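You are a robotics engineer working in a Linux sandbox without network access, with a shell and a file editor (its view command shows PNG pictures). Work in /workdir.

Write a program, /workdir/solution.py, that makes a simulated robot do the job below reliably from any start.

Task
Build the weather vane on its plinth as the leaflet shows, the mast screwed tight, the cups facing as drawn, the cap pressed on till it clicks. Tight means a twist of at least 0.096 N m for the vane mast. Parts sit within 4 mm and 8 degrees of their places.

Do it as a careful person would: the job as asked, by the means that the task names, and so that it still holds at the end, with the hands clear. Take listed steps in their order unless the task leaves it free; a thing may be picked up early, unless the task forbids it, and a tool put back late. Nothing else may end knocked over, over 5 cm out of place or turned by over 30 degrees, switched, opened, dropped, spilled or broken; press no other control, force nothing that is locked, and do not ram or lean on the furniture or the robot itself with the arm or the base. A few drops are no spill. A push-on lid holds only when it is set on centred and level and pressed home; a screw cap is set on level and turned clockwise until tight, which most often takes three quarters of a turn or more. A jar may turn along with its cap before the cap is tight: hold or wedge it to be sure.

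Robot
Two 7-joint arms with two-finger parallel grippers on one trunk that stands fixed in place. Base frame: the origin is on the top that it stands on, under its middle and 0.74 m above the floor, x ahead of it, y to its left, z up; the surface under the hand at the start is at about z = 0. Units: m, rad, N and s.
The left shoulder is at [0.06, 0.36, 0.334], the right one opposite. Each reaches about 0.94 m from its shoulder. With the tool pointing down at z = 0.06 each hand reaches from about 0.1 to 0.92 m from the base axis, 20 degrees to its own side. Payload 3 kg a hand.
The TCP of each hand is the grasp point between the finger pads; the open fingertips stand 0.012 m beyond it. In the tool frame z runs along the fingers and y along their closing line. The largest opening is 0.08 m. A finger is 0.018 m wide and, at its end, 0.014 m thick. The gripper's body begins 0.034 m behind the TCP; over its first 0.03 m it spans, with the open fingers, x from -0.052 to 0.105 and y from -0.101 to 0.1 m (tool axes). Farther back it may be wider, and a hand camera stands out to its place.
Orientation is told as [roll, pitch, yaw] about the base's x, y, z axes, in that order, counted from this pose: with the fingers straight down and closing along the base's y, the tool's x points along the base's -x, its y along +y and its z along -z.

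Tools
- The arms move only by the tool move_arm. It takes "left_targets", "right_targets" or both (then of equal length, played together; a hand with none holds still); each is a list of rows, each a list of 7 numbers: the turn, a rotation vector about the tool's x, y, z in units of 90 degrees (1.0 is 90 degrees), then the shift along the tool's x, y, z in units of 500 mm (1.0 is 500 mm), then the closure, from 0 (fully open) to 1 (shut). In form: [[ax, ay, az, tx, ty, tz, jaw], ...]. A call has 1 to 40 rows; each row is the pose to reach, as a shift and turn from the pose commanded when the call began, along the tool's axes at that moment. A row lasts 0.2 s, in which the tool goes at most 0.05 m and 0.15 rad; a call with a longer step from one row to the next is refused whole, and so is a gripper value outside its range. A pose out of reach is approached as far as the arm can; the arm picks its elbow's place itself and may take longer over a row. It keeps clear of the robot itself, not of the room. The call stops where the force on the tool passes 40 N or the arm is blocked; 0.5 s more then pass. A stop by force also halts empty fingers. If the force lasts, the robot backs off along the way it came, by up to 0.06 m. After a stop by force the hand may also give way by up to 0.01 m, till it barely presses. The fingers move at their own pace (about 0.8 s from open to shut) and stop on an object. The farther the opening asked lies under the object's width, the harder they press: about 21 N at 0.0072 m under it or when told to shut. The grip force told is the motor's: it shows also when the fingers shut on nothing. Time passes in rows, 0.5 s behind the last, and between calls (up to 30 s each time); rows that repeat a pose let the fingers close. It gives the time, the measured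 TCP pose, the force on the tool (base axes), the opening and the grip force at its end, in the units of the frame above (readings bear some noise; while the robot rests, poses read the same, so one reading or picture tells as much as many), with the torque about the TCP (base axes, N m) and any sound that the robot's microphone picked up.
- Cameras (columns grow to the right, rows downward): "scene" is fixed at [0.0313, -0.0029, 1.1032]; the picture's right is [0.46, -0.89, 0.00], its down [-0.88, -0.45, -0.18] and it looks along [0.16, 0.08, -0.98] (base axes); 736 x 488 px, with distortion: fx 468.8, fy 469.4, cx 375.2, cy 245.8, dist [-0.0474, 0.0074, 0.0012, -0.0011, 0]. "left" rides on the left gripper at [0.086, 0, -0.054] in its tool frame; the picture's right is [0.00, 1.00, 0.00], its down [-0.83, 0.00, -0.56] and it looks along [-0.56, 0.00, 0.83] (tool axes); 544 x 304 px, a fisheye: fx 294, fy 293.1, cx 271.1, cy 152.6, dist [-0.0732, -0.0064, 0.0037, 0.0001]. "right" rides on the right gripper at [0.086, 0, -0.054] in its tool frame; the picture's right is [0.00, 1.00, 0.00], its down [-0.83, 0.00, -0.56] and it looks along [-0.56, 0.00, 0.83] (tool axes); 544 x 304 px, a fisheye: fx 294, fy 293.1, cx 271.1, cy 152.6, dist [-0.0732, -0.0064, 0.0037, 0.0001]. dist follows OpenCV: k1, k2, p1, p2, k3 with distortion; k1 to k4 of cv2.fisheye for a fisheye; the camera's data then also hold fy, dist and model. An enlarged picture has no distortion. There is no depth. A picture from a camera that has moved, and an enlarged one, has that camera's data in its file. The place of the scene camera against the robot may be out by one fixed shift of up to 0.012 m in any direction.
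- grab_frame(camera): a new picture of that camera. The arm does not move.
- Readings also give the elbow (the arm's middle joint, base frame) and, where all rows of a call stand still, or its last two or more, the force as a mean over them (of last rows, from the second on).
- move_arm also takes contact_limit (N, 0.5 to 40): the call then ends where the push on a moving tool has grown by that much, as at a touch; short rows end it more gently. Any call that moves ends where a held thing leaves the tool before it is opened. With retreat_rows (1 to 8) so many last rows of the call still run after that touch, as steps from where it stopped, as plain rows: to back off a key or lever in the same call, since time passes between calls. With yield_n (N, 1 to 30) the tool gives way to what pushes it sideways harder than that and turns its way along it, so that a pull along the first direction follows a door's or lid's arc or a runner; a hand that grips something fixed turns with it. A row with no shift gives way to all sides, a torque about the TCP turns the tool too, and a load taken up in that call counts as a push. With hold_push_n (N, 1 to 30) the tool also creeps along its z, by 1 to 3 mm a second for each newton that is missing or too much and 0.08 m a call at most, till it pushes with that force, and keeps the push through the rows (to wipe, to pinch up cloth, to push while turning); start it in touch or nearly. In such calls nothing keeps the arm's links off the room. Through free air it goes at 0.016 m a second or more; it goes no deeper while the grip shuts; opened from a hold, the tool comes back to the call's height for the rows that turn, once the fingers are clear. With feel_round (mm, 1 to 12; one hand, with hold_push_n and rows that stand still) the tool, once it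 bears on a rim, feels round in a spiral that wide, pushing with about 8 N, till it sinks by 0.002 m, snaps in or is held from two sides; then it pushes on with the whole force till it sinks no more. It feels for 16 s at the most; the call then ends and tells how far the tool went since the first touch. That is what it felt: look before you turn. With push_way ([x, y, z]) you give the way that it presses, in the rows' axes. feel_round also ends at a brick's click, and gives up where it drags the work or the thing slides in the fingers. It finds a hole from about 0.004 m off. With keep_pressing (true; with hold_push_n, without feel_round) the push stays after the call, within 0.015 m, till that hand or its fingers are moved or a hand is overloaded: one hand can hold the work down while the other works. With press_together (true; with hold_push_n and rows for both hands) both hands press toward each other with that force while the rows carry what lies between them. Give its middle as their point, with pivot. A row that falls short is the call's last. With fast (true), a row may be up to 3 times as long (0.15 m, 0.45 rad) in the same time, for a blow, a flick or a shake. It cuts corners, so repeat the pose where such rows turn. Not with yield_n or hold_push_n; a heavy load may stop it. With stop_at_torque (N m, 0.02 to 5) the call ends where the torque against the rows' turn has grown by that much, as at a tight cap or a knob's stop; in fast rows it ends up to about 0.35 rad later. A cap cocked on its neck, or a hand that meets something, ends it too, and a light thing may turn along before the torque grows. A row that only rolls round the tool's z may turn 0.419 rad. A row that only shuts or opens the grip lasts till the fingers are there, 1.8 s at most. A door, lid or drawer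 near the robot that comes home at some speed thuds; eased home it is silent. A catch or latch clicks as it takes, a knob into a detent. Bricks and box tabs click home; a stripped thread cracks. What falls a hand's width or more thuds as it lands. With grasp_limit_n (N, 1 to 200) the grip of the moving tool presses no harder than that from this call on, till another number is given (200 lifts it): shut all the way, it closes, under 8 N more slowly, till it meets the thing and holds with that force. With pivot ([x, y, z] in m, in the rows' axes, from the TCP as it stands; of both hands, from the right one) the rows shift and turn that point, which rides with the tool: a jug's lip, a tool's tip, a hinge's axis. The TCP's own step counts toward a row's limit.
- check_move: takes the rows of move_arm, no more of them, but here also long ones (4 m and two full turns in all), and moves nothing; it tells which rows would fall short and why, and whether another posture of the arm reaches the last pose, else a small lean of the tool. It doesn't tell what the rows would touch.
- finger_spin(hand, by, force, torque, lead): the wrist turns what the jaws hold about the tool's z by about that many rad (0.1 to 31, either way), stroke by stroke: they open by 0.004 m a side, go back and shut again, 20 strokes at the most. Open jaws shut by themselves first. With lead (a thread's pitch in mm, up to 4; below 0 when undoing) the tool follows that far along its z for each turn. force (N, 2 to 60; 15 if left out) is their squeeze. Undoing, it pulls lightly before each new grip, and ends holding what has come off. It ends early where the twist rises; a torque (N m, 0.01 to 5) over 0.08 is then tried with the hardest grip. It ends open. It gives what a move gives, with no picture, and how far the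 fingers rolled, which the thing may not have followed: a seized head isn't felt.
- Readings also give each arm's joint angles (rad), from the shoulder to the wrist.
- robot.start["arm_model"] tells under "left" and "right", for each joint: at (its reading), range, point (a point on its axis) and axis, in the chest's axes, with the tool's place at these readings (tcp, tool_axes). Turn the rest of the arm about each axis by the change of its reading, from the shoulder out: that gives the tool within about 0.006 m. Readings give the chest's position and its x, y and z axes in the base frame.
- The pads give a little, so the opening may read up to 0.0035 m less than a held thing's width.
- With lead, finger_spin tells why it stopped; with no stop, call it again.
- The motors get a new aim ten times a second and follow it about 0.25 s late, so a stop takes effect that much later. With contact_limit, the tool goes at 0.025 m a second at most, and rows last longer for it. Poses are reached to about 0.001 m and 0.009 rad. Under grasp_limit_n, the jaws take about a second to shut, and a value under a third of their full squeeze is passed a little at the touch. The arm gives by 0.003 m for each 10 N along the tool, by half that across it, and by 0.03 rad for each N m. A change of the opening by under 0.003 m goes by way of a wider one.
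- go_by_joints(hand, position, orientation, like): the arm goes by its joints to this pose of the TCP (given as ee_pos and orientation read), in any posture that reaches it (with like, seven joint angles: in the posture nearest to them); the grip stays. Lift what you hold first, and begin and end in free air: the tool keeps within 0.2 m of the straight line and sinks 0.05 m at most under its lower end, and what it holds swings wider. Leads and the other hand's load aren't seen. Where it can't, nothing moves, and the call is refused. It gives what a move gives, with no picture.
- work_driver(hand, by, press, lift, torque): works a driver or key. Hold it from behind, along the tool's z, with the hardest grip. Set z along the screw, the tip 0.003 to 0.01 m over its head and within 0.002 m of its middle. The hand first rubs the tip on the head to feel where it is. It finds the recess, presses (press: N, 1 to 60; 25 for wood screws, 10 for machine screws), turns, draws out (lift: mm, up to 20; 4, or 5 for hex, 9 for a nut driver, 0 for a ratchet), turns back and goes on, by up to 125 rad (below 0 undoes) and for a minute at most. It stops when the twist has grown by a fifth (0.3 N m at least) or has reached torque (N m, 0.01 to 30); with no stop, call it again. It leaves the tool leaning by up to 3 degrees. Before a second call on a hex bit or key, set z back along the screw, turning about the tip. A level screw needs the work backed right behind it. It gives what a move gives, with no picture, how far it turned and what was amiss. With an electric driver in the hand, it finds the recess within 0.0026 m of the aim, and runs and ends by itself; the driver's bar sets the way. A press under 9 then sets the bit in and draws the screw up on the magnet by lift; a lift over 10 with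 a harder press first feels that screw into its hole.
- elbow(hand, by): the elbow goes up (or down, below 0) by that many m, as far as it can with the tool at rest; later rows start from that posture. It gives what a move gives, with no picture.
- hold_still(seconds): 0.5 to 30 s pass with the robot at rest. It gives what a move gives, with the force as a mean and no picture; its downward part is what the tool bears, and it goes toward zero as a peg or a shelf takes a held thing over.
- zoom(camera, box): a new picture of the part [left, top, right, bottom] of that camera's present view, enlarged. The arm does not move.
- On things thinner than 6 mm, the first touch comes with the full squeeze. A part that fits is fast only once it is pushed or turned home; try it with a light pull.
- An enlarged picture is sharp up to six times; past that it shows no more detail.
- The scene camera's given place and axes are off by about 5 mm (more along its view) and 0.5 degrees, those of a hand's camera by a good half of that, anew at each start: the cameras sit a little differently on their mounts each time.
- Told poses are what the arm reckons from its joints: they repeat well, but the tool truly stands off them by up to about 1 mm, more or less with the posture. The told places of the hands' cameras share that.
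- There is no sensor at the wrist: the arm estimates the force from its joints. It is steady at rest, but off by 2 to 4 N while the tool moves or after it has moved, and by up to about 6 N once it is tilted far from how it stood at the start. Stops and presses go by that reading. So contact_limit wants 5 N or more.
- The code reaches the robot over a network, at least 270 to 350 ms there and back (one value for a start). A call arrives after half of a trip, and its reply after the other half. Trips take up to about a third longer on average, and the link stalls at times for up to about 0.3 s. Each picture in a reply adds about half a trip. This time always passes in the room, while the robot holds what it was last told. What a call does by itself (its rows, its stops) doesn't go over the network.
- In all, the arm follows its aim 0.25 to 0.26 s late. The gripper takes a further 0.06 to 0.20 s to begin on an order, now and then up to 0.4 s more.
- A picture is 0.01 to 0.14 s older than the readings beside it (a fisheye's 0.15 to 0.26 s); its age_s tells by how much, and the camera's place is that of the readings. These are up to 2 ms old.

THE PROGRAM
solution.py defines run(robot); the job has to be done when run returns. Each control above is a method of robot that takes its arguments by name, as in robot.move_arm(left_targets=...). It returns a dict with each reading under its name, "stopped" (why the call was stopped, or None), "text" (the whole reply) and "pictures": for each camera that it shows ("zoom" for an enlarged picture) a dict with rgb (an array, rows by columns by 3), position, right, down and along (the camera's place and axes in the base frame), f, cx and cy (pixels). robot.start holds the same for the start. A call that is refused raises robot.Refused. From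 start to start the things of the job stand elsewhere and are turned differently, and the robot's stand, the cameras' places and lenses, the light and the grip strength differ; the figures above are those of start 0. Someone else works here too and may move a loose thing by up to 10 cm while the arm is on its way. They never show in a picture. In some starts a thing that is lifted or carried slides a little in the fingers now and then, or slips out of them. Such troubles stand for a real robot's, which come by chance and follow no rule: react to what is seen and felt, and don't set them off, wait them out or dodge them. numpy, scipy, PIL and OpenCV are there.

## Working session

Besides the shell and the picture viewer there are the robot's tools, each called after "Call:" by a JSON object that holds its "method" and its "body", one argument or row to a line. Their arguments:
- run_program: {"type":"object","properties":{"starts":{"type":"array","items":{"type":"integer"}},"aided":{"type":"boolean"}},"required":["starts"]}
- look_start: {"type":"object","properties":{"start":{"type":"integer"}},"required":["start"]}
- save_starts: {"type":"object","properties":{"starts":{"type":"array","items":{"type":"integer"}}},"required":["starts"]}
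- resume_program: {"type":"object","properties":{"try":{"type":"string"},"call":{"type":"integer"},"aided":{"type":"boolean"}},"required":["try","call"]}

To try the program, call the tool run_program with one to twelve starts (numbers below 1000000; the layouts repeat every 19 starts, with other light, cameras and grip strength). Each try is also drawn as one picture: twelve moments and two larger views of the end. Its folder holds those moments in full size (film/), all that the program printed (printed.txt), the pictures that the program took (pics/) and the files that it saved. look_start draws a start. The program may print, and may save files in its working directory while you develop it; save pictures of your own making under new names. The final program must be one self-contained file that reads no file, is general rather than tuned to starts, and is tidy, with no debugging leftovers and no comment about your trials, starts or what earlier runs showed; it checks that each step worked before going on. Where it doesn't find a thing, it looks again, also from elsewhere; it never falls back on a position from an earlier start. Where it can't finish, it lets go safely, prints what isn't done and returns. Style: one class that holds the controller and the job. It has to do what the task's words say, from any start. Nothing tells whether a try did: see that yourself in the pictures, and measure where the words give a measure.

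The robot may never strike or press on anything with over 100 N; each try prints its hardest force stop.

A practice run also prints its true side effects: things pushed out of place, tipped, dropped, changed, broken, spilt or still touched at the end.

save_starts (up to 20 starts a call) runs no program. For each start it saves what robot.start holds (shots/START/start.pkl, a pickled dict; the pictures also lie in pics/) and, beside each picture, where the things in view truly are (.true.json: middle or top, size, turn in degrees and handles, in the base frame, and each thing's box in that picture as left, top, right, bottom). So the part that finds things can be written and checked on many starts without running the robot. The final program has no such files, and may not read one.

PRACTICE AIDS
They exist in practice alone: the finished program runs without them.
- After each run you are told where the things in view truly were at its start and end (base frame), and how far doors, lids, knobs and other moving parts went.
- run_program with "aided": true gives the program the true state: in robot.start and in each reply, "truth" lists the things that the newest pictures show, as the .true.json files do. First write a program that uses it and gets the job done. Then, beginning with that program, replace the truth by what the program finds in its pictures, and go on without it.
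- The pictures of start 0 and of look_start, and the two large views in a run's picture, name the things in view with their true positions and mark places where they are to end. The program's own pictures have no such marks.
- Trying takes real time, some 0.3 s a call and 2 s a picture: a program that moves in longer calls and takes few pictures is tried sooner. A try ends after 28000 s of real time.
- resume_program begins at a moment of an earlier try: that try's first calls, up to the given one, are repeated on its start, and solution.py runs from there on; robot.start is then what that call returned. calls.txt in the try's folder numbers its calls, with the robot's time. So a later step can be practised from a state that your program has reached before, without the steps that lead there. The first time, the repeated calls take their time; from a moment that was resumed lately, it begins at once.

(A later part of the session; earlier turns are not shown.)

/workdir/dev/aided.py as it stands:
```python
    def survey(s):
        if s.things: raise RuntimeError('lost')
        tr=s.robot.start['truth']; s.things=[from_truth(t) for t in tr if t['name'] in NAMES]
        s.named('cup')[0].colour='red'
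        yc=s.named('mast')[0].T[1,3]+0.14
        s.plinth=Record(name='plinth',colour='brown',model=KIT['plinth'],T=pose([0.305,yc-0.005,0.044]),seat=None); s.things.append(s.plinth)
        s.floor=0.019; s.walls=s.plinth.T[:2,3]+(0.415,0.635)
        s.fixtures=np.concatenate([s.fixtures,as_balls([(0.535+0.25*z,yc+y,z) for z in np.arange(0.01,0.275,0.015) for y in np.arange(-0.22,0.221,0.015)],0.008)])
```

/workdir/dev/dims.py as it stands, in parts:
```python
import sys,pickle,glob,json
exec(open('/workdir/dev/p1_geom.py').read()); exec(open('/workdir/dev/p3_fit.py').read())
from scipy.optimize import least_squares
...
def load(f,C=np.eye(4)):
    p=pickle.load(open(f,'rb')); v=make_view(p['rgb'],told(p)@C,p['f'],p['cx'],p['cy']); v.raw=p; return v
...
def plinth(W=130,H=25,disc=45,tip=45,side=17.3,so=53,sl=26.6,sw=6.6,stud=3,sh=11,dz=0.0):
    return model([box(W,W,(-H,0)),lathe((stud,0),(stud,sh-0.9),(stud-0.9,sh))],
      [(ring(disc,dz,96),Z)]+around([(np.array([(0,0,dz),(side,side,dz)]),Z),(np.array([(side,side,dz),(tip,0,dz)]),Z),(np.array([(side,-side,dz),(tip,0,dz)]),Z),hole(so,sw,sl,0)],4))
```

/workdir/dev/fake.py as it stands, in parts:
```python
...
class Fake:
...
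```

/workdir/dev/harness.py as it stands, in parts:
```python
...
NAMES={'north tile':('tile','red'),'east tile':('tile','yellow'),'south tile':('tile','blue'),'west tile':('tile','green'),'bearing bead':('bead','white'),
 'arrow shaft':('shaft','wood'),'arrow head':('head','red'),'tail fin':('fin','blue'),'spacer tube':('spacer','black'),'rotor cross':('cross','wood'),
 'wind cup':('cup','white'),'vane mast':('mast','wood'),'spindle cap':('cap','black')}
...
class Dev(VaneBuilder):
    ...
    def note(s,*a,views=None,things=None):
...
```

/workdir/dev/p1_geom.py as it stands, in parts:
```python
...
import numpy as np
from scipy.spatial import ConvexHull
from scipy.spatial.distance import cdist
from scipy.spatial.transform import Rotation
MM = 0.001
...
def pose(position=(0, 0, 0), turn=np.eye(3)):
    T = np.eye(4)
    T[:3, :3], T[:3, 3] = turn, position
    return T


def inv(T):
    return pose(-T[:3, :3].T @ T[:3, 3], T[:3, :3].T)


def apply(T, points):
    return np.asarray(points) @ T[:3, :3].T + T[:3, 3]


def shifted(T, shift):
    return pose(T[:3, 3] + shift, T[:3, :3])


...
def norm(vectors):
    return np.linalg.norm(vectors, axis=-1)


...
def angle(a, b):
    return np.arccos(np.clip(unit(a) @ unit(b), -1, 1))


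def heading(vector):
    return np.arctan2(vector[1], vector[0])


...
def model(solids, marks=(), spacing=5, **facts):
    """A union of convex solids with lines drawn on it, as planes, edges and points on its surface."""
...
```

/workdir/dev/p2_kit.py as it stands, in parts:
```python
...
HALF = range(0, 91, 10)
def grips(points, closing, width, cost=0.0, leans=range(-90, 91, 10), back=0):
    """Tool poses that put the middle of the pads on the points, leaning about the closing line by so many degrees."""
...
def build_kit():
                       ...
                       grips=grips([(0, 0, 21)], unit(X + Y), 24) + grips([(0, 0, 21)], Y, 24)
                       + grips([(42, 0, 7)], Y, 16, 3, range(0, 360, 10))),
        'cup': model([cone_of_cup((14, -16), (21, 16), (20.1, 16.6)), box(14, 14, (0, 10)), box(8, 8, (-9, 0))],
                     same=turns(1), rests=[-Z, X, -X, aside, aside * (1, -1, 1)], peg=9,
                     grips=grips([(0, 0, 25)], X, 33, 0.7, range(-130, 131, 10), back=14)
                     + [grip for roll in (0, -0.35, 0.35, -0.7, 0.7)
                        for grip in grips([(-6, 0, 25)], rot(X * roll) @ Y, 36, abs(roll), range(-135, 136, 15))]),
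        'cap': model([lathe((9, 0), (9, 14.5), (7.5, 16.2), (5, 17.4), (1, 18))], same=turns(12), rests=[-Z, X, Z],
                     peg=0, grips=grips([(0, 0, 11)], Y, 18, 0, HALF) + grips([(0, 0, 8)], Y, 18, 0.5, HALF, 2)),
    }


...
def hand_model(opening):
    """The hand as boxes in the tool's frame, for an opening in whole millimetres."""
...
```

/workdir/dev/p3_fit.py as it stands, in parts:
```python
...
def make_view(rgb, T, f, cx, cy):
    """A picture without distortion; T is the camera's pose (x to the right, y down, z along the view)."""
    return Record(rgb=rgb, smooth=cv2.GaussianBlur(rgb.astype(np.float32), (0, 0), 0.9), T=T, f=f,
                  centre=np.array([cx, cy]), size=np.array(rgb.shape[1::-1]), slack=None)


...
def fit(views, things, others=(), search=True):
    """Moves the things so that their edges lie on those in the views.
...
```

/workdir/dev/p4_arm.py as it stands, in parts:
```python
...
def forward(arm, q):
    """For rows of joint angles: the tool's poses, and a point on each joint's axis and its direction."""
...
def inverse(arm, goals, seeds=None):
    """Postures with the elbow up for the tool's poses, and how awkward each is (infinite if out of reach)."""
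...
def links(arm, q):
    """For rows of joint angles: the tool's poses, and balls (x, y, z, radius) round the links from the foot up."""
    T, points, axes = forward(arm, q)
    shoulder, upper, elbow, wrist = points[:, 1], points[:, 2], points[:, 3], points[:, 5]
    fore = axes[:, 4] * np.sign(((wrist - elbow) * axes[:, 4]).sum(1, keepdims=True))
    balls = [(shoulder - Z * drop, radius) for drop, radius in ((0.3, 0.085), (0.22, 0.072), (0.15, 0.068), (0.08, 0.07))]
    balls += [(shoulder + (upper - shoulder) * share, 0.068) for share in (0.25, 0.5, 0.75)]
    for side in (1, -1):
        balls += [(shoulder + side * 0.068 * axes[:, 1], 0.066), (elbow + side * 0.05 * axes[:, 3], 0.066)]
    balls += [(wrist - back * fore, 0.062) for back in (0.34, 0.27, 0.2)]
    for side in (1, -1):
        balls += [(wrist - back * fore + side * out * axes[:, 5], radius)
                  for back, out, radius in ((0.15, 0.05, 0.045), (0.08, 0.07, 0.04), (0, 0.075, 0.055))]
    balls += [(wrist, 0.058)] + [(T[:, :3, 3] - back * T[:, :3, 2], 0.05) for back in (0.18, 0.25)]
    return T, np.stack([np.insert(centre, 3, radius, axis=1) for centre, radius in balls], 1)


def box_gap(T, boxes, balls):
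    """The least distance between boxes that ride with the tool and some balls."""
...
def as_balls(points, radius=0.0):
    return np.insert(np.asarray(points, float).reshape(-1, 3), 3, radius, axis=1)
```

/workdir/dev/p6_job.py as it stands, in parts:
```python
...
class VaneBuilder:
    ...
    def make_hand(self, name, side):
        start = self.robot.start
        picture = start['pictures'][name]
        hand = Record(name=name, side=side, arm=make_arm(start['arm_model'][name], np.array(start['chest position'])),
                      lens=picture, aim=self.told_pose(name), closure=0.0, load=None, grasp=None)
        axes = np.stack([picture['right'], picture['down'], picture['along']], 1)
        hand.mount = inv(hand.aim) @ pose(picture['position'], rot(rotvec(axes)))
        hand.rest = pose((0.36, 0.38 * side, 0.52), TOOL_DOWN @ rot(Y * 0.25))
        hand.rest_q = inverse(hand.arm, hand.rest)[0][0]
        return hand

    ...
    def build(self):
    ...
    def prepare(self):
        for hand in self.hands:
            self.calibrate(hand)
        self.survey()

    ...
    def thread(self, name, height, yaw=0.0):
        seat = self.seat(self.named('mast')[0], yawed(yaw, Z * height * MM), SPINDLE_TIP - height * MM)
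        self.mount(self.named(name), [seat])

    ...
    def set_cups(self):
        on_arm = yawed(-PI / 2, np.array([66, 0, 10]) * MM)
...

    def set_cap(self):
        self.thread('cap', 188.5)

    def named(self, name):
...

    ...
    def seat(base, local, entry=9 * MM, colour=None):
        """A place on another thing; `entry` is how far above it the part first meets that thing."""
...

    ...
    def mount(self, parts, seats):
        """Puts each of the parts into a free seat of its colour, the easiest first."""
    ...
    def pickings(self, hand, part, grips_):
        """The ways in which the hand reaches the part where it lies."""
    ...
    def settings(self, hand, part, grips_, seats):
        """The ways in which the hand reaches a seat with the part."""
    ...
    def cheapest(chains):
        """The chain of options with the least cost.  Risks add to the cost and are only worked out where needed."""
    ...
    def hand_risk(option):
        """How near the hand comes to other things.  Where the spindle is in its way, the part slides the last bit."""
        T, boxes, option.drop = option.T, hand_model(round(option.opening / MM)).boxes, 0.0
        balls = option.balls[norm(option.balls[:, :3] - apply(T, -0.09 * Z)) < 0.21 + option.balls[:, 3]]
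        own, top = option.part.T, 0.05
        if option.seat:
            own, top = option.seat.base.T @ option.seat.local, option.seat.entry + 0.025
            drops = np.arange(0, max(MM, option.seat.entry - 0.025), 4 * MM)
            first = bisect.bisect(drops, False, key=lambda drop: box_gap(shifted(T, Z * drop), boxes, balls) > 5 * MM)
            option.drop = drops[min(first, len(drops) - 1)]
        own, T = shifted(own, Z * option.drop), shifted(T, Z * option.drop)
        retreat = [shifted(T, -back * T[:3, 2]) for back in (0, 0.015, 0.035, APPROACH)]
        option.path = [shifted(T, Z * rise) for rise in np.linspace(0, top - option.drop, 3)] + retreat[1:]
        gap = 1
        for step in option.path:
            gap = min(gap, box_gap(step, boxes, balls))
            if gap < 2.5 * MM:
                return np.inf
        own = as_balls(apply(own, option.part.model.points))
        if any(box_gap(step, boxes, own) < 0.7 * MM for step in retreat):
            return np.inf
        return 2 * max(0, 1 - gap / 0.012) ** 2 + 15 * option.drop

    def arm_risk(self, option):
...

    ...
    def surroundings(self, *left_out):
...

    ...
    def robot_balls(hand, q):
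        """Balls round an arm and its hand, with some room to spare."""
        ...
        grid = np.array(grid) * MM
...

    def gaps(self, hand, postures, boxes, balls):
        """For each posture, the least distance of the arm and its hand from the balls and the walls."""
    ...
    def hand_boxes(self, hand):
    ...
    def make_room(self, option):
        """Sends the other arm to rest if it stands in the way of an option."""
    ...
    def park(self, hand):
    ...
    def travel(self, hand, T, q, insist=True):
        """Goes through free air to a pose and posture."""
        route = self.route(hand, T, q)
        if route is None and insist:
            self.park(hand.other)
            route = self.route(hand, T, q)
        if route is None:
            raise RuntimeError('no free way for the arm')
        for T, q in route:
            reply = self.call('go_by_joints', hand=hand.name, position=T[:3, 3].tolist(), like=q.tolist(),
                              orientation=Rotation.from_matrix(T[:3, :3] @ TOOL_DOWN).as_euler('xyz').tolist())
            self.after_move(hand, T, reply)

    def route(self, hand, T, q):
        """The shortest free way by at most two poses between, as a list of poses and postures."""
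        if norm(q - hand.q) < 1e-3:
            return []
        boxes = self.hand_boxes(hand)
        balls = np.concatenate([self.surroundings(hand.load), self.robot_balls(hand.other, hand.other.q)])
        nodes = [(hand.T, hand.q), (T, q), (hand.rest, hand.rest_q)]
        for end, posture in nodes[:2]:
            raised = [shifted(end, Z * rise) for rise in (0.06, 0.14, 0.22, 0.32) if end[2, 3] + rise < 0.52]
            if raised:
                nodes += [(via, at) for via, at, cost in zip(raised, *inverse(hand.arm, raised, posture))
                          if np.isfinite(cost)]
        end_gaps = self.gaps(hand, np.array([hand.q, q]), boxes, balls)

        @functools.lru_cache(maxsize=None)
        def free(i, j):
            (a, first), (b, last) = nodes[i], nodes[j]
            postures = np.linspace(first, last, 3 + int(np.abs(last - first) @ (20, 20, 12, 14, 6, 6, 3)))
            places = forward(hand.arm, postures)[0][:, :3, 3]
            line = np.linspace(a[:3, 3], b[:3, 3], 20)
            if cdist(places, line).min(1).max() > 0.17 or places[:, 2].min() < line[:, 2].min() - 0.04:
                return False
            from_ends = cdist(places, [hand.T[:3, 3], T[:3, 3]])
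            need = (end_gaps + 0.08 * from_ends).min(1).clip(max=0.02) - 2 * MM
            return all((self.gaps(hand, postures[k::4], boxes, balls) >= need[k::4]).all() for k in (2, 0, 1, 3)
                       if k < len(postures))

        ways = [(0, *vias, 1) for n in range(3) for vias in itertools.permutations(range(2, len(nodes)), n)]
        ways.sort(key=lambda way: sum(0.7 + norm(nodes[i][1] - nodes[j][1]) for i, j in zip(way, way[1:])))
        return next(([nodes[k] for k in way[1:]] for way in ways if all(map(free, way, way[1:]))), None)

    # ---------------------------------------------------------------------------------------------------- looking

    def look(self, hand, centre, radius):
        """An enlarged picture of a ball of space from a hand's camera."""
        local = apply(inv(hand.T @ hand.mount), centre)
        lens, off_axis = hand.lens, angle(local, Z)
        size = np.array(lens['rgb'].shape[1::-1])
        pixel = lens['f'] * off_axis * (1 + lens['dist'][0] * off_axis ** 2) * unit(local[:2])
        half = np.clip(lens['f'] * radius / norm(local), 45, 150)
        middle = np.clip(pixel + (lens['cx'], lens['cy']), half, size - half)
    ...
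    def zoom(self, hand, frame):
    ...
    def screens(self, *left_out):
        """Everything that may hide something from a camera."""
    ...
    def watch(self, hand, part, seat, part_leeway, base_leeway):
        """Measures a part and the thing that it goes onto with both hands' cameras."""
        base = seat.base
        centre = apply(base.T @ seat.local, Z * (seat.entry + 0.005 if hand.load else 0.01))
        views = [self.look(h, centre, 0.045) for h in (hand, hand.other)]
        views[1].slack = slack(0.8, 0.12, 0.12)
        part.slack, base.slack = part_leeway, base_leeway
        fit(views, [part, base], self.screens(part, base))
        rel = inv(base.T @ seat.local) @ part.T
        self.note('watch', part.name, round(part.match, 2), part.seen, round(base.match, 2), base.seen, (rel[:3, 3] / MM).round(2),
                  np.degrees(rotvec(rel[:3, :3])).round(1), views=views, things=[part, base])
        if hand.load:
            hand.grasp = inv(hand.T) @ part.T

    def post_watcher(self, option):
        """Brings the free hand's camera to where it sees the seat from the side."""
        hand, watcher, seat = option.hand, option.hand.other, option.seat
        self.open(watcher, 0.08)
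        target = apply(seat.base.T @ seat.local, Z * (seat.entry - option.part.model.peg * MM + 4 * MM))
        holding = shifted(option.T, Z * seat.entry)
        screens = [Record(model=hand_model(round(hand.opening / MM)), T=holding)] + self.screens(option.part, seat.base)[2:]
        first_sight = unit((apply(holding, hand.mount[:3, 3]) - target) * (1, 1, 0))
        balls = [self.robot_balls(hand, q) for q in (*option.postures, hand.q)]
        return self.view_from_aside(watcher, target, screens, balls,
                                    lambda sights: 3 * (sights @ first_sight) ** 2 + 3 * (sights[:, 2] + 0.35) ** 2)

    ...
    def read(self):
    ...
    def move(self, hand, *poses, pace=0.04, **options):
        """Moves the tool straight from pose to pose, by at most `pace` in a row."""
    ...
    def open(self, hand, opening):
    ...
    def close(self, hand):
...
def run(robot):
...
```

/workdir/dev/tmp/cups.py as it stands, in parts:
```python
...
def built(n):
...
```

```bash
cd /workdir && python3 - <<'E'
s=open('dev/p6_job.py').read()
a=s.index("    def route(self, hand, T, q):"); b=s.index("    # ---------------------------------------------------------------------------------------------------- looking")
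s=s[:a]+'''    def route(self, hand, T, q):
        """The shortest free way by a few poses between, as a list of poses and postures; None if there is none."""
        if norm(q - hand.q) < 1e-3:
            return []
        boxes = self.hand_boxes(hand)
        balls = np.concatenate([self.surroundings(hand.load), self.robot_balls(hand.other, hand.other.q)])
        ends = [(hand.T, hand.q), (T, q)]
        nodes = ends + [(hand.rest, hand.rest_q)] + hand.trail[-3:]
        shifts = [Z * rise for rise in (0.06, 0.14, 0.24)] + [Z * 0.1 + Y * 0.12 * hand.side, Z * 0.3 + Y * 0.1 * hand.side]
        for end, posture in ends:
            vias = [shifted(end, shift) for shift in shifts]
            nodes += [(via, at) for via, at, cost in zip(vias, *inverse(hand.arm, vias, posture)) if np.isfinite(cost)]
        end_gaps = self.gaps(hand, np.array([hand.q, q]), boxes, balls)

        def free(i, j):
            (a, first), (b, last) = nodes[i], nodes[j]
            postures = np.linspace(first, last, 4 + int(np.abs(last - first) @ (20, 20, 12, 14, 6, 6, 3)))
            places = forward(hand.arm, postures)[0][:, :3, 3]
            line = np.linspace(a[:3, 3], b[:3, 3], 20)
            if cdist(places, line).min(1).max() > 0.17 or places[:, 2].min() < line[:, 2].min() - 0.04:
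                return False
            need = (end_gaps + 0.08 * cdist(places, [hand.T[:3, 3], T[:3, 3]])).min(1).clip(max=0.02) - 2 * MM
            return all((self.gaps(hand, postures[k::4], boxes, balls) >= need[k::4]).all() for k in (2, 0, 1, 3))

        postures = np.array([posture for _, posture in nodes])
        lengths, tested = 0.7 + cdist(postures, postures), set()
        while True:
            before = dijkstra(lengths, indices=0, return_predecessors=True)[1]
            way = [1]
            while way[0] > 0:
                way.insert(0, before[way[0]])
            if way[0] < 0:
                return None
            leg = next((leg for leg in zip(way, way[1:]) if leg not in tested), None)
            if leg is None:
                return [nodes[k] for k in way[1:]]
            tested.add(leg)
            if not free(*leg):
                lengths[leg] = lengths[leg[::-1]] = 0

'''+s[b:]
s=s.replace("        for T, q in route:\n","        for T, q in route:\n            hand.trail.append((hand.T, hand.q))\n")
s=s.replace("closure=0.0, load=None, grasp=None)","closure=0.0, load=None, grasp=None, trail=[])")
s=s.replace('''        for hand in self.hands:
            self.park(hand)
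''','''        for hand in sorted(self.hands, key=lambda hand: self.route(hand, hand.rest, hand.rest_q) is None):
            self.park(hand)
''')
s=s.replace('''        part.slack, base.slack = part_leeway, base_leeway
        fit(views, [part, base], self.screens(part, base))
''','''        part.slack, base.slack, before = part_leeway, base_leeway, base.T
        fit(views, [part, base], self.screens(part, base))
        self.carry(base, before)
''')
s=s.replace('''    def post_watcher(self, option):''','''    def carry(self, base, before):
        """Moves all that is built on a thing along with it."""
        for thing in self.things:
            if thing.seat and thing.seat.base is base:
                old, thing.T = thing.T, base.T @ inv(before) @ thing.T
                self.carry(thing, old)

    def post_watcher(self, option):''')
open('dev/p6_job.py','w').write(s)
s=open('dev/p1_geom.py').read()
s=s.replace("from scipy.spatial import ConvexHull\n","from scipy.sparse.csgraph import dijkstra\nfrom scipy.spatial import ConvexHull\n")
open('dev/p1_geom.py','w').write(s)
s=open('dev/harness.py').read()
s+='''    def zoom(s,hand,frame):
        r=s.robot.zoom(camera=hand.name,box=[int(v) for v in frame]); p=r['pictures']['zoom']; s.truth=r.get('truth',[])
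        return make_view(p['rgb'],hand.T@hand.mount,p['f'],p['cx'],p['cy'])
    def watch(s,hand,part,seat,*a):
        r=super().watch(hand,part,seat,*a)
        for x in (part,seat.base):
            mid=apply(x.T,x.model.middle)
            for t in getattr(s,'truth',[]):
                if NAMES.get(t['name'],[0])[0]==x.name and norm(t['centre']-mid)<0.03: s.note('     truth',x.name,t['centre'],t['yaw'],t['tilt'],'est-true',((mid-t['centre'])/MM).round(1))
        return r
'''
open('dev/harness.py','w').write(s)
open('dev/aided.py','a').write('''    def mount(s,parts,seats):
        try: super().mount(parts,seats)
        except RuntimeError as e:
            print('SKIP',parts[0].name,e)
            if parts[0].name not in('cup','tile','fin','head') or any(h.load for h in s.hands): raise
''')
E
cat > dev/mk.sh <<'E'
#!/bin/sh
# usage: mk.sh [extra fragments appended to class Dev]
cd /workdir; cat dev/p1_geom.py dev/p2_kit.py dev/p3_fit.py dev/p4_arm.py $(ls dev/p5_*.py 2>/dev/null) dev/p6_job.py dev/harness.py "$@" > solution.py
printf '\n\ndef run(robot):\n    Dev(robot).build()\n' >> solution.py; python3 -c "import ast;ast.parse(open('/workdir/solution.py').read())"
E
chmod +x dev/mk.sh; export OMP_NUM_THREADS=1; (python3 dev/fake.py 3 > /tmp/o1 2>&1 & python3 dev/fake.py 16 > /tmp/o2 2>&1; wait); cat /tmp/o1 /tmp/o2 | grep -v ^done | uniq
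```

```text
start 3
  mast  wood   r w6 tilt 0/0 camup cost 0.1 0.1 drop 0 n2 t5 j2 cpu1
  tile  red    l w6 tilt 50/50 camup cost 0.4 0.5 drop 0 n2 t35 j7 cpu3
  tile  yellow l w6 tilt 40/40 camup cost 0.4 0.9 drop 0 n2 t67 j13 cpu5
  tile  blue   l w6 tilt 40/40 camup cost 0.5 0.8 drop 0 n2 t101 j20 cpu8
  tile  green  l w6 tilt 40/40 camup cost 0.4 0.8 drop 0 n2 t133 j26 cpu10
  bead  white  l w18 tilt 10/10 camup cost 0.6 1.4 drop 60 n2 t167 j33 cpu13
  shaft wood   l w24 tilt 10/10 camup cost 0.7 1.3 drop 44 n2 t197 j39 cpu15
  fin   blue   l w4 tilt 20/20 camup cost 0.7 0.5 drop 0 n2 t233 j45 cpu16
  head  red    r w4 tilt 10/10 camup cost 0.7 0.8 drop 0 n2 t260 j50 cpu18
  spacerblack  r w14 tilt 10/10 camup cost 0.1 0.5 drop 0 n2 t294 j56 cpu20
  cross wood   r w24 tilt 20/20 camup cost 0.2 0.1 drop 0 n2 t329 j62 cpu23
  cup   red    r w36 tilt 15/15 camup cost 0.1 0.3 drop 0 n2 t363 j68 cpu24
  cup   white  l w36 tilt 15/15 camdn cost 0.3 0.2 drop 0 n2 t390 j73 cpu25
  cup   white  r w33 tilt 40/40 camup cost 1.8 1.0 drop 0 n2 t424 j80 cpu28
cup: no way to take hold of it; trying again
SKIP cup no way to take hold of it
cap: no way to take hold of it; trying again
SKIP cap no way to take hold of it
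Stopped: no way to take hold of it. Not done: cap.
start 16
  mast  wood   l w6 tilt 0/0 camup cost 0.1 0.1 drop 0 n2 t5 j2 cpu1
  tile  red    l w6 tilt 50/50 camup cost 0.4 0.5 drop 0 n2 t34 j6 cpu3
  tile  yellow l w6 tilt 40/40 camup cost 0.4 0.9 drop 0 n2 t62 j11 cpu5
  tile  blue   l w6 tilt 40/40 camup cost 0.5 0.8 drop 0 n2 t95 j18 cpu8
  tile  green  l w6 tilt 40/40 camup cost 0.5 0.8 drop 0 n2 t128 j24 cpu10
  bead  white  l w18 tilt 10/10 camup cost 0.7 1.5 drop 60 n2 t162 j31 cpu13
  shaft wood   l w24 tilt 10/10 camup cost 0.6 1.3 drop 44 n2 t190 j36 cpu14
  fin   blue   l w4 tilt 30/30 camup cost 3.2 0.2 drop 0 n2 t227 j43 cpu16
  head  red    r w4 tilt 10/10 camup cost 1.1 0.8 drop 0 n2 t254 j48 cpu17
  spacerblack  l w14 tilt 10/10 camup cost 0.3 0.6 drop 0 n2 t292 j56 cpu20
  cross wood   r w24 tilt 10/10 camdn cost 0.2 0.2 drop 0 n2 t329 j61 cpu22
  cup   red    l w36 tilt 0/0 camup cost 0.5 0.1 drop 0 n2 t361 j67 cpu24
  cup   white  r w36 tilt 15/15 camup cost 0.8 0.3 drop 0 n2 t397 j74 cpu25
  cup   white  l w36 tilt 30/30 camdn cost 1.4 0.2 drop 0 n2 t436 j83 cpu27
cup: no way to take hold of it; trying again
SKIP cup no way to take hold of it
cap: no way to take hold of it; trying again
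SKIP cap no way to take hold of it
Stopped: no way to take hold of it. Not done: cap.
```

```bash
cd /workdir && python3 - <<'E'
s=open('dev/p2_kit.py').read()
s=s.replace("grips=grips([(0, 0, 11)], Y, 18, 0, HALF) + grips([(0, 0, 8)], Y, 18, 0.5, HALF, 2)),","grips=grips([(0, 0, 13)], Y, 18, 0, HALF) + grips([(0, 0, 10)], Y, 18, 0.5, HALF, 2)),")
open('dev/p2_kit.py','w').write(s)
s=open('dev/p6_job.py').read()
s=s.replace('''        self.thread('cap', 188.5)
''','''        self.thread('cap', 189)
        cap = self.named('cap')[0]
        options = [option for hand in self.hands for option in self.pickings(hand, cap, grips([(0, 0, 31)], Y, 0, leans=[0]))]
        option = self.cheapest([[option] for option in options])[0]
        hand = option.hand
        self.make_room(option)
        self.travel(hand, option.start, option.start_q)
        self.close(hand)
        self.move(hand, option.T, pace=0.02)
        for limit in (10, 20, 30):
            self.move(hand, shifted(option.T, -Z * 0.025), pace=MM, contact_limit=limit)
            self.move(hand, shifted(option.T, Z * 0.002))
        self.move(hand, option.start)
''')
open('dev/p6_job.py','w').write(s)
E
python3 dev/fake.py 11 2>&1 | grep -v ^done | uniq | tail -8; dev/mk.sh dev/aided.py; (sleep 100; ps aux --sort=-%cpu | head -8 | cut -c1-200 > /tmp/ps.txt) > /dev/null 2>&1 &
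```

```text
  cup   red    r w36 tilt 45/45 camup cost 0.4 0.4 drop 0 n2 t362 j68 cpu22
  cup   white  l w36 tilt 15/15 camdn cost 0.2 0.1 drop 0 n2 t385 j72 cpu23
  cup   white  r w36 tilt 48/48 camup cost 0.8 0.5 drop 0 n2 t412 j77 cpu25
cup: no way to take hold of it; trying again
SKIP cup no way to take hold of it
cap: no way to take hold of it; trying again
SKIP cap no way to take hold of it
Stopped: no way to take hold of it. Not done: cap.
```

```bash
cd /workdir && cat > dev/tmp/cap.py <<'E'
import sys
sys.argv=['x']
exec(open('/workdir/dev/tmp/cups.py').read().split("if __name__=='__main__':")[0])
d=built(11); cap=d.named('cap')[0]
seat=d.seat(d.named('mast')[0],pose(Z*.189),.003)
for h in d.hands:
    p=d.pickings(h,cap,cap.model.grips); s=d.settings(h,cap,cap.model.grips,[seat])
    print(len(p),len(s),sum(np.isfinite(d.hand_risk(o)) for o in p),sum(np.isfinite(d.hand_risk(o)) for o in s))
    o=min(s,key=lambda o:o.cost); b=hand_model(round(o.opening/MM)).boxes
    print(o.T.round(3),o.drop,[box_gap(x,b,o.balls) for x in o.path], [box_gap(o.T,b,as_balls(apply(t.T,t.model.points))) for t in d.things if t.name in('mast','cross')],box_gap(o.T,b,as_balls(apply(seat.base.T@seat.local,cap.model.points))))
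E
python3 dev/tmp/cap.py
```

```text
184 346 16 285
[[-0.5    0.866  0.     0.305]
 [ 0.866  0.5    0.    -0.005]
 [ 0.     0.    -1.     0.249]
 [ 0.     0.     0.     1.   ]] 0.0 [np.float64(0.006900763117812577), np.float64(0.020030851953883478), np.float64(0.03), np.float64(0.02089652191619857), np.float64(0.03), np.float64(0.03)] [np.float64(0.006900763117812577), np.float64(0.012357742105697374)] 0.006035369824169991
184 342 16 283
[[-0.5   -0.866  0.     0.305]
 [-0.866  0.5    0.    -0.005]
 [ 0.     0.    -1.     0.249]
 [ 0.     0.     0.     1.   ]] 0.0 [np.float64(0.006754739772780931), np.float64(0.019914718165929476), np.float64(0.03), np.float64(0.020870936721376306), np.float64(0.03), np.float64(0.03)] [np.float64(0.006754739772780931), np.float64(0.01228277772714992)] 0.0060000000000000105
```

```bash
cd /workdir && cat >> dev/tmp/cap.py <<'E'
h=d.hands[1]
for o in d.pickings(h,cap,cap.model.grips):
    if o.T[2,2]<-0.97 and o.grip.cost==0:
        b=hand_model(round(o.opening/MM)).boxes; r=d.hand_risk(o)
        g={t.name:min(box_gap(x,b,as_balls(apply(t.T,t.model.points))) for x in o.path) for t in d.things}; g['fix']=min(box_gap(x,b,d.fixtures) for x in o.path)
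        print(round(np.degrees(heading(o.T[:3,0]))),round(np.degrees(angle(o.T[:3,2],-Z))),round(r,1),{k:round(float(v*1e3)) for k,v in g.items() if v<0.012}, d.arm_risk(o) if r<9 else '')
E
python3 dev/tmp/cap.py | tail -n +13 | head -50
```

```text
180 0 0.0 {'cap': 9} inf
-150 0 0.7 {'cap': 9, 'fix': 5} inf
-120 0 inf {'cross': 0, 'cap': 9, 'fix': -8} 
-90 0 inf {'cap': 9, 'fix': -8} 
-60 0 inf {'cap': 9, 'fix': -8} 
-30 0 inf {'cap': 9, 'fix': -8} 
0 0 inf {'cap': 9, 'fix': -8} 
30 0 inf {'cap': 9, 'fix': -8} 
-90 0 inf {'cap': 9, 'fix': -8} 
-60 0 inf {'cap': 9, 'fix': -8} 
-30 0 inf {'cap': 9, 'fix': -8} 
0 0 inf {'cap': 9, 'fix': -8} 
30 0 inf {'cap': 9, 'fix': -8} 
120 0 inf {'cap': 9, 'fix': -8} 
150 0 0.5 {'cap': 9, 'fix': 6} inf
180 0 0.0 {'cap': 9} inf
-150 0 0.7 {'cap': 9, 'fix': 5} inf
-120 0 inf {'cross': 0, 'cap': 9, 'fix': -8} 
120 10 inf {'cap': 9, 'fix': -8} 
150 10 inf {'cap': 9, 'fix': -4} 
180 10 0.0 {'cap': 9} inf
-150 10 inf {'cap': 9, 'fix': -2} 
-120 10 inf {'cross': 0, 'cap': 9, 'fix': -8} 
-90 10 inf {'cross': 0, 'cap': 9, 'fix': -8} 
-60 10 inf {'cap': 9, 'fix': -8} 
-30 10 inf {'cap': 9, 'fix': -5} 
0 10 inf {'cap': 9, 'fix': -8} 
30 10 inf {'cross': 0, 'cap': 9, 'fix': -5} 
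-90 10 inf {'cap': 9, 'fix': -8} 
-60 10 inf {'cap': 9, 'fix': -8} 
-30 10 inf {'cap': 9, 'fix': -8} 
0 10 inf {'cap': 9, 'fix': -8} 
30 10 inf {'cap': 9, 'fix': -8} 
150 10 inf {'cap': 9} 
180 10 0.0 {'cap': 9} inf
-150 10 inf {'cross': 0, 'cap': 9} 
-120 10 inf {'cross': 1, 'cap': 9, 'fix': -8} 
```

```bash
cd /workdir && python3 - <<'E'
import pickle,numpy as np
s=pickle.load(open('shots/0/start.pkl','rb'))
for h in('left','right'):
    m=s['arm_model'][h]; print(h); print(np.c_[m['at'],m['point'],m['axis'],m['range']].round(3)); print(m['tcp'])
E
ls runs/004_start14/*.png runs/007_start0/film | head -60
```

```text
left
[[-2.100e-01  6.000e-02  3.600e-01  0.000e+00  0.000e+00  0.000e+00
  -1.000e+00 -2.862e+00  2.862e+00]
 [-2.020e-01  6.000e-02  3.600e-01  0.000e+00 -2.080e-01  9.780e-01
   0.000e+00 -1.728e+00  1.728e+00]
 [ 2.400e-02 -2.000e-03  3.470e-01  3.100e-01  1.970e-01  4.200e-02
  -9.800e-01 -2.862e+00  2.862e+00]
 [ 2.472e+00  7.700e-02  3.620e-01  3.260e-01 -1.850e-01  9.830e-01
   5.000e-03  1.050e-01  3.037e+00]
 [ 6.000e-03  4.180e-01  4.270e-01  1.420e-01 -7.520e-01 -1.450e-01
   6.430e-01 -2.862e+00  2.862e+00]
 [ 8.730e-01  4.180e-01  4.270e-01  1.420e-01 -1.890e-01  9.820e-01
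   0.000e+00 -5.760e-01  3.124e+00]
 [-1.900e-01  5.040e-01  4.430e-01  3.500e-02  1.000e-03  0.000e+00
   1.000e+00 -3.648e+00  2.077e+00]]
[0.5044, 0.4434, -0.0648]
right
[[ 0.537  0.06  -0.36   0.     0.     0.     1.    -2.862  2.862]
 [ 0.156  0.06  -0.36   0.    -0.511  0.86   0.    -1.728  1.728]
 [ 0.079  0.102 -0.335  0.312  0.134  0.08   0.988 -2.862  2.862]
 [ 2.046  0.169 -0.288  0.299 -0.577  0.817  0.012  0.105  3.037]
 [-0.016  0.461 -0.079  0.139  0.655  0.472 -0.59  -2.862  2.862]
 [ 0.939  0.461 -0.079  0.139 -0.584  0.812 -0.    -0.576  3.124]
 [ 0.623  0.532 -0.028  0.032  0.     0.    -1.    -3.648  2.077]]
[0.5321, -0.0278, -0.0676]
runs/004_start14/cam_side.png
runs/004_start14/film.png
runs/004_start14/finger_12.png
runs/004_start14/finger_back.png
runs/004_start14/finger_front.png
runs/004_start14/finger_shut.png
runs/004_start14/finger_side.png
runs/004_start14/hand_back.png
runs/004_start14/hand_front.png
runs/004_start14/hand_side.png
runs/004_start14/hand_side_full.png
runs/004_start14/own_12_z.png
runs/004_start14/own_shut.png
runs/004_start14/own_shut_z.png

runs/007_start0/film:
00_0s.png
01_6s.png
02_11s.png
03_23s.png
04_28s.png
05_36s.png
06_44s.png
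07_50s.png
08_56s.png
09_72s.png
10_79s.png
11_80s.png
```

View /workdir/runs/007_start0/film.png

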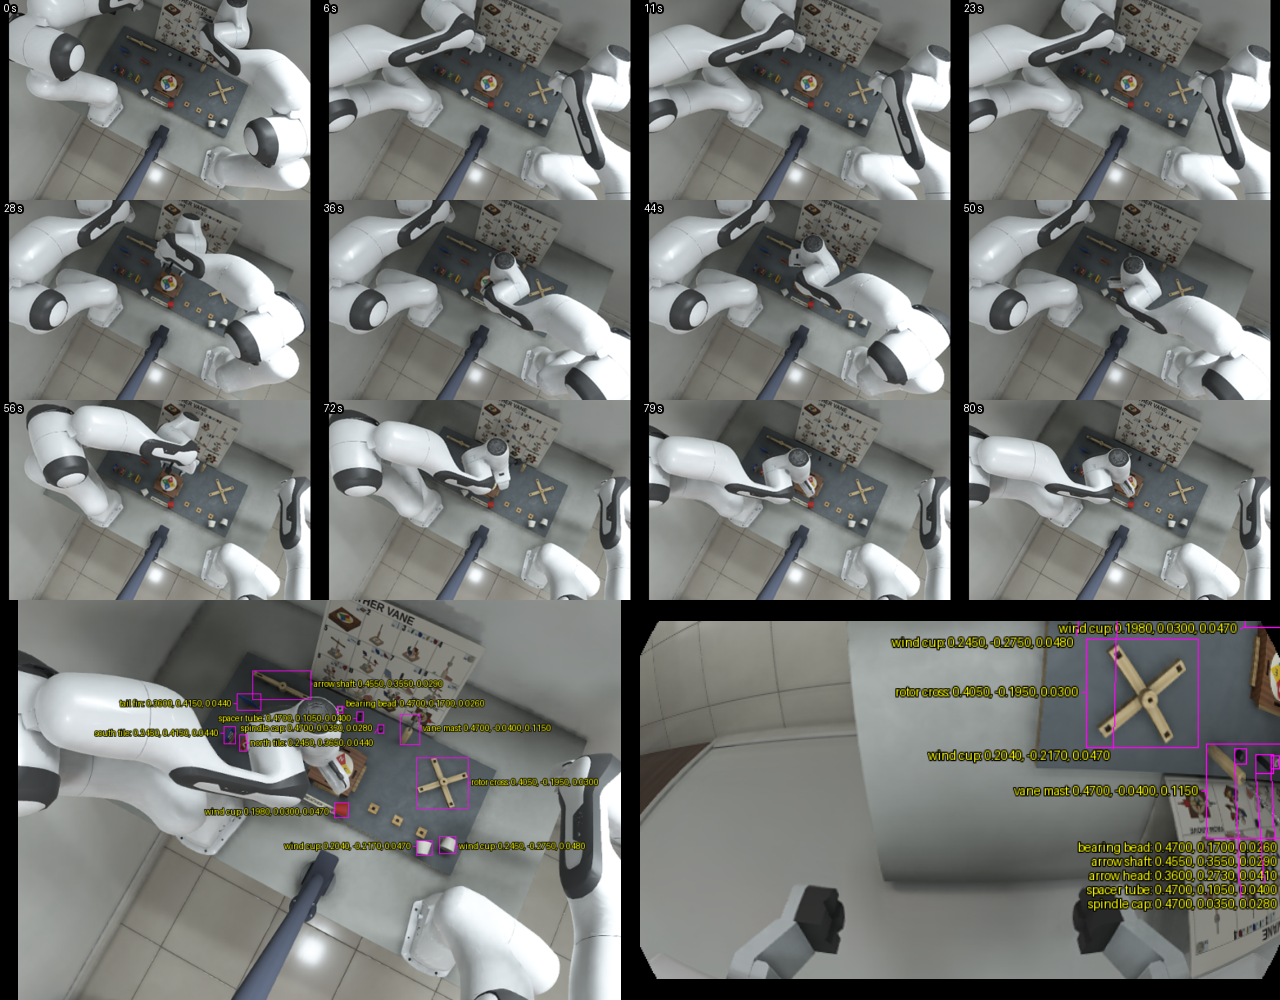

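```bash
cd /workdir && python3 - <<'E'
s=open('dev/p4_arm.py').read()
s=s.replace('''    for side in (1, -1):
        balls += [(wrist - back * fore + side * out * axes[:, 5], radius)
                  for back, out, radius in ((0.15, 0.05, 0.045), (0.08, 0.07, 0.04), (0, 0.075, 0.055))]
''','''    balls += [(wrist - back * fore + arm.axes[0, 2] * out * axes[:, 5], radius)
              for back, out, radius in ((0.15, 0.05, 0.045), (0.08, 0.075, 0.04), (0, 0.075, 0.055))]
''')
open('dev/p4_arm.py','w').write(s)
open('dev/aided.py','a').write('''    def set_cups(s):
        if abs(s.plinth.T[1,3])<0.02: super().set_cups()
''')
E
export OMP_NUM_THREADS=1; (python3 dev/fake.py 1 > /tmp/o1 2>&1 & python3 dev/fake.py 9 > /tmp/o2 2>&1; wait); cat /tmp/o1 /tmp/o2 | grep -v ^done | uniq | cut -c1-70;  dev/mk.sh dev/aided.py; (sleep 200; ps aux --sort=-%cpu | head -8 | cut -c1-200 > /tmp/ps.txt) > /dev/null 2>&1 &
```

```text
start 1
  mast  wood   r w6 tilt 0/0 camup cost 0.1 0.2 drop 0 n2 t5 j2 cpu1
  tile  red    l w6 tilt 40/40 camup cost 0.3 0.9 drop 0 n2 t34 j6 cpu
tile: no free way for the arm; trying again
SKIP tile no free way for the arm
Stopped: no free way for the arm. Not done: tiles, bead, shaft, fin an
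start 9
  mast  wood   r w6 tilt 0/0 camup cost 0.1 0.1 drop 0 n2 t5 j2 cpu1
  tile  red    l w6 tilt 40/40 camup cost 0.3 0.7 drop 0 n2 t34 j6 cpu
  tile  yellow l w6 tilt 40/40 camup cost 0.4 1.0 drop 0 n2 t65 j12 cp
  tile  blue   l w6 tilt 40/40 camup cost 0.4 0.8 drop 0 n2 t101 j20 c
  tile  green  l w6 tilt 40/40 camup cost 0.4 0.9 drop 0 n2 t131 j26 c
  bead  white  l w18 tilt 10/10 camdn cost 0.4 1.5 drop 60 n2 t166 j34
  shaft wood   l w24 tilt 10/10 camup cost 0.6 1.4 drop 44 n2 t196 j40
  fin   blue   l w4 tilt 20/20 camup cost 0.5 0.5 drop 0 n2 t235 j48 c
  head  red    r w4 tilt 10/10 camup cost 0.5 0.9 drop 0 n2 t261 j53 c
  spacerblack  r w14 tilt 10/10 camup cost 0.1 0.5 drop 0 n2 t296 j59 
  cross wood   r w24 tilt 20/20 camup cost 0.2 0.1 drop 0 n2 t333 j65 
  cap   black  l w18 tilt 10/10 camup cost 0.4 0.6 drop 0 n2 t366 j71 
```

```bash
cd /workdir && cat > dev/tmp/r1.py <<'E'
import sys,traceback
exec(open('/workdir/dev/fake.py').read().split("if __name__")[0])
os.chdir('/tmp')
class W(Off):
    def route(s,hand,T,q):
        r=super().route(hand,T,q)
        if r is None:
            boxes=s.hand_boxes(hand); rb=s.robot_balls(hand.other,hand.other.q)
            print('NOROUTE',hand.name,hand.T[:3,3].round(2),hand.q.round(1),'->',T[:3,3].round(2),q.round(1),'other',hand.other.T[:3,3].round(2),[f.name for f in traceback.extract_stack()[-5:-1]])
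            print({t.name:s.gaps(hand,np.array([hand.q,q]),boxes,as_balls(apply(t.T,t.model.points))).round(3).tolist() for t in s.things if t.name in('mast','cup','plinth')},s.gaps(hand,np.array([hand.q,q]),boxes,rb),s.gaps(hand,np.array([hand.q,q]),boxes,s.fixtures))
            s.k=getattr(s,'k',0)+1
            if s.k>2: sys.exit()
        return r
d=W(Fake(int(sys.argv[1]))); d.c0=time.process_time(); d.build()
E
python3 dev/tmp/r1.py 1
```

```text
  mast  wood   r w6 tilt 0/0 camup cost 0.1 0.2 drop 0 n2 t5 j2 cpu1
NOROUTE left [0.36 0.38 0.52] [-0.1 -0.6  0.   2.1 -0.   1.9 -0.1] -> [ 0.22 -0.03  0.14] [ 1.   0.  -0.   2.8  2.2  0.7 -2. ] other [ 0.3  -0.1   0.26] ['advance', 'set_in', 'post_watcher', 'view_from_aside']
{'cup': [0.03, 0.03], 'mast': [0.03, 0.03], 'plinth': [0.03, 0.03]} [0.03 0.03] [0.03 0.03]
done: mast
  tile  red    l w6 tilt 40/40 camup cost 0.3 0.9 drop 0 n2 t34 j6 cpu3
NOROUTE left [0.26 0.16 0.11] [0.6 0.  0.  2.7 0.4 1.  0.2] -> [ 0.36 -0.12  0.11] [ 1.1  0.7 -0.   1.6 -0.3  1.5 -0.3] other [ 0.36 -0.38  0.52] ['mount', 'advance', 'set_in', 'travel']
{'cup': [0.03, 0.03], 'mast': [0.03, 0.015], 'plinth': [0.03, 0.012]} [0.03 0.03] [0.03 0.03]
NOROUTE left [0.26 0.16 0.11] [0.6 0.  0.  2.7 0.4 1.  0.2] -> [ 0.36 -0.12  0.11] [ 1.1  0.7 -0.   1.6 -0.3  1.5 -0.3] other [ 0.36 -0.38  0.52] ['mount', 'advance', 'set_in', 'travel']
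{'cup': [0.03, 0.03], 'mast': [0.03, 0.015], 'plinth': [0.03, 0.012]} [0.03 0.03] [0.03 0.03]
```

```bash
cd /workdir && python3 - <<'E'
s=open('dev/p6_job.py').read()
s=s.replace("vias = [shifted(end, shift) for shift in shifts]","vias = [shifted(end, shift) for shift in (*shifts, Z * 0.03 - 0.12 * end[:3, 2])]")
s=s.replace("        def free(i, j):","        def risk(i, j):").replace('''- 0.04:
                return False
''','''- 0.04:
                return np.inf
''').replace('''            return all((self.gaps(hand, postures[k::4], boxes, balls) >= need[k::4]).all() for k in (2, 0, 1, 3))
''','''            worst = 0
            for k in (2, 0, 1, 3):
                gaps = self.gaps(hand, postures[k::4], boxes, balls)
                if (gaps < need[k::4].clip(max=8 * MM)).any():
                    return np.inf
                worst = max(worst, (need[k::4] - gaps).max())
            return 250 * worst
''').replace('''            tested.add(leg)
            if not free(*leg):
                lengths[leg] = lengths[leg[::-1]] = 0
''','''            tested |= {leg, leg[::-1]}
            lengths[leg] = lengths[leg[::-1]] = lengths[leg] + risk(*leg)
''')
open('dev/p6_job.py','w').write(s)
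E
export OMP_NUM_THREADS=1; (python3 dev/fake.py 1 > /tmp/o1 2>&1 & python3 dev/fake.py 2 > /tmp/o2 2>&1; wait); cat /tmp/o1 /tmp/o2 | grep -v ^done | uniq | cut -c1-80 | awk 'NR%3==0 || !/tilt/';  dev/mk.sh dev/aided.py; (sleep 200; ps aux --sort=-%cpu | head -8 | cut -c1-200 > /tmp/ps.txt) > /dev/null 2>&1 &
```

```text
start 1
  tile  red    l w6 tilt 40/40 camup cost 0.3 0.9 drop 0 n2 t34 j6 cpu3
  tile  green  r w6 tilt 40/40 camup cost 0.6 0.8 drop 0 n2 t135 j27 cpu12
  fin   blue   l w4 tilt 10/10 camup cost 0.6 0.1 drop 0 n2 t233 j44 cpu17
  cross wood   r w24 tilt 20/20 camup cost 0.2 0.1 drop 0 n2 t340 j64 cpu22
start 2
  mast  wood   r w6 tilt 0/0 camup cost 0.1 0.1 drop 0 n2 t5 j2 cpu1
  tile  blue   l w6 tilt 40/40 camup cost 0.6 0.8 drop 0 n2 t100 j20 cpu7
  shaft wood   l w24 tilt 10/10 camup cost 0.6 1.3 drop 44 n2 t193 j37 cpu14
  spacerblack  r w14 tilt 10/10 camup cost 0.1 0.5 drop 0 n2 t289 j54 cpu19
```

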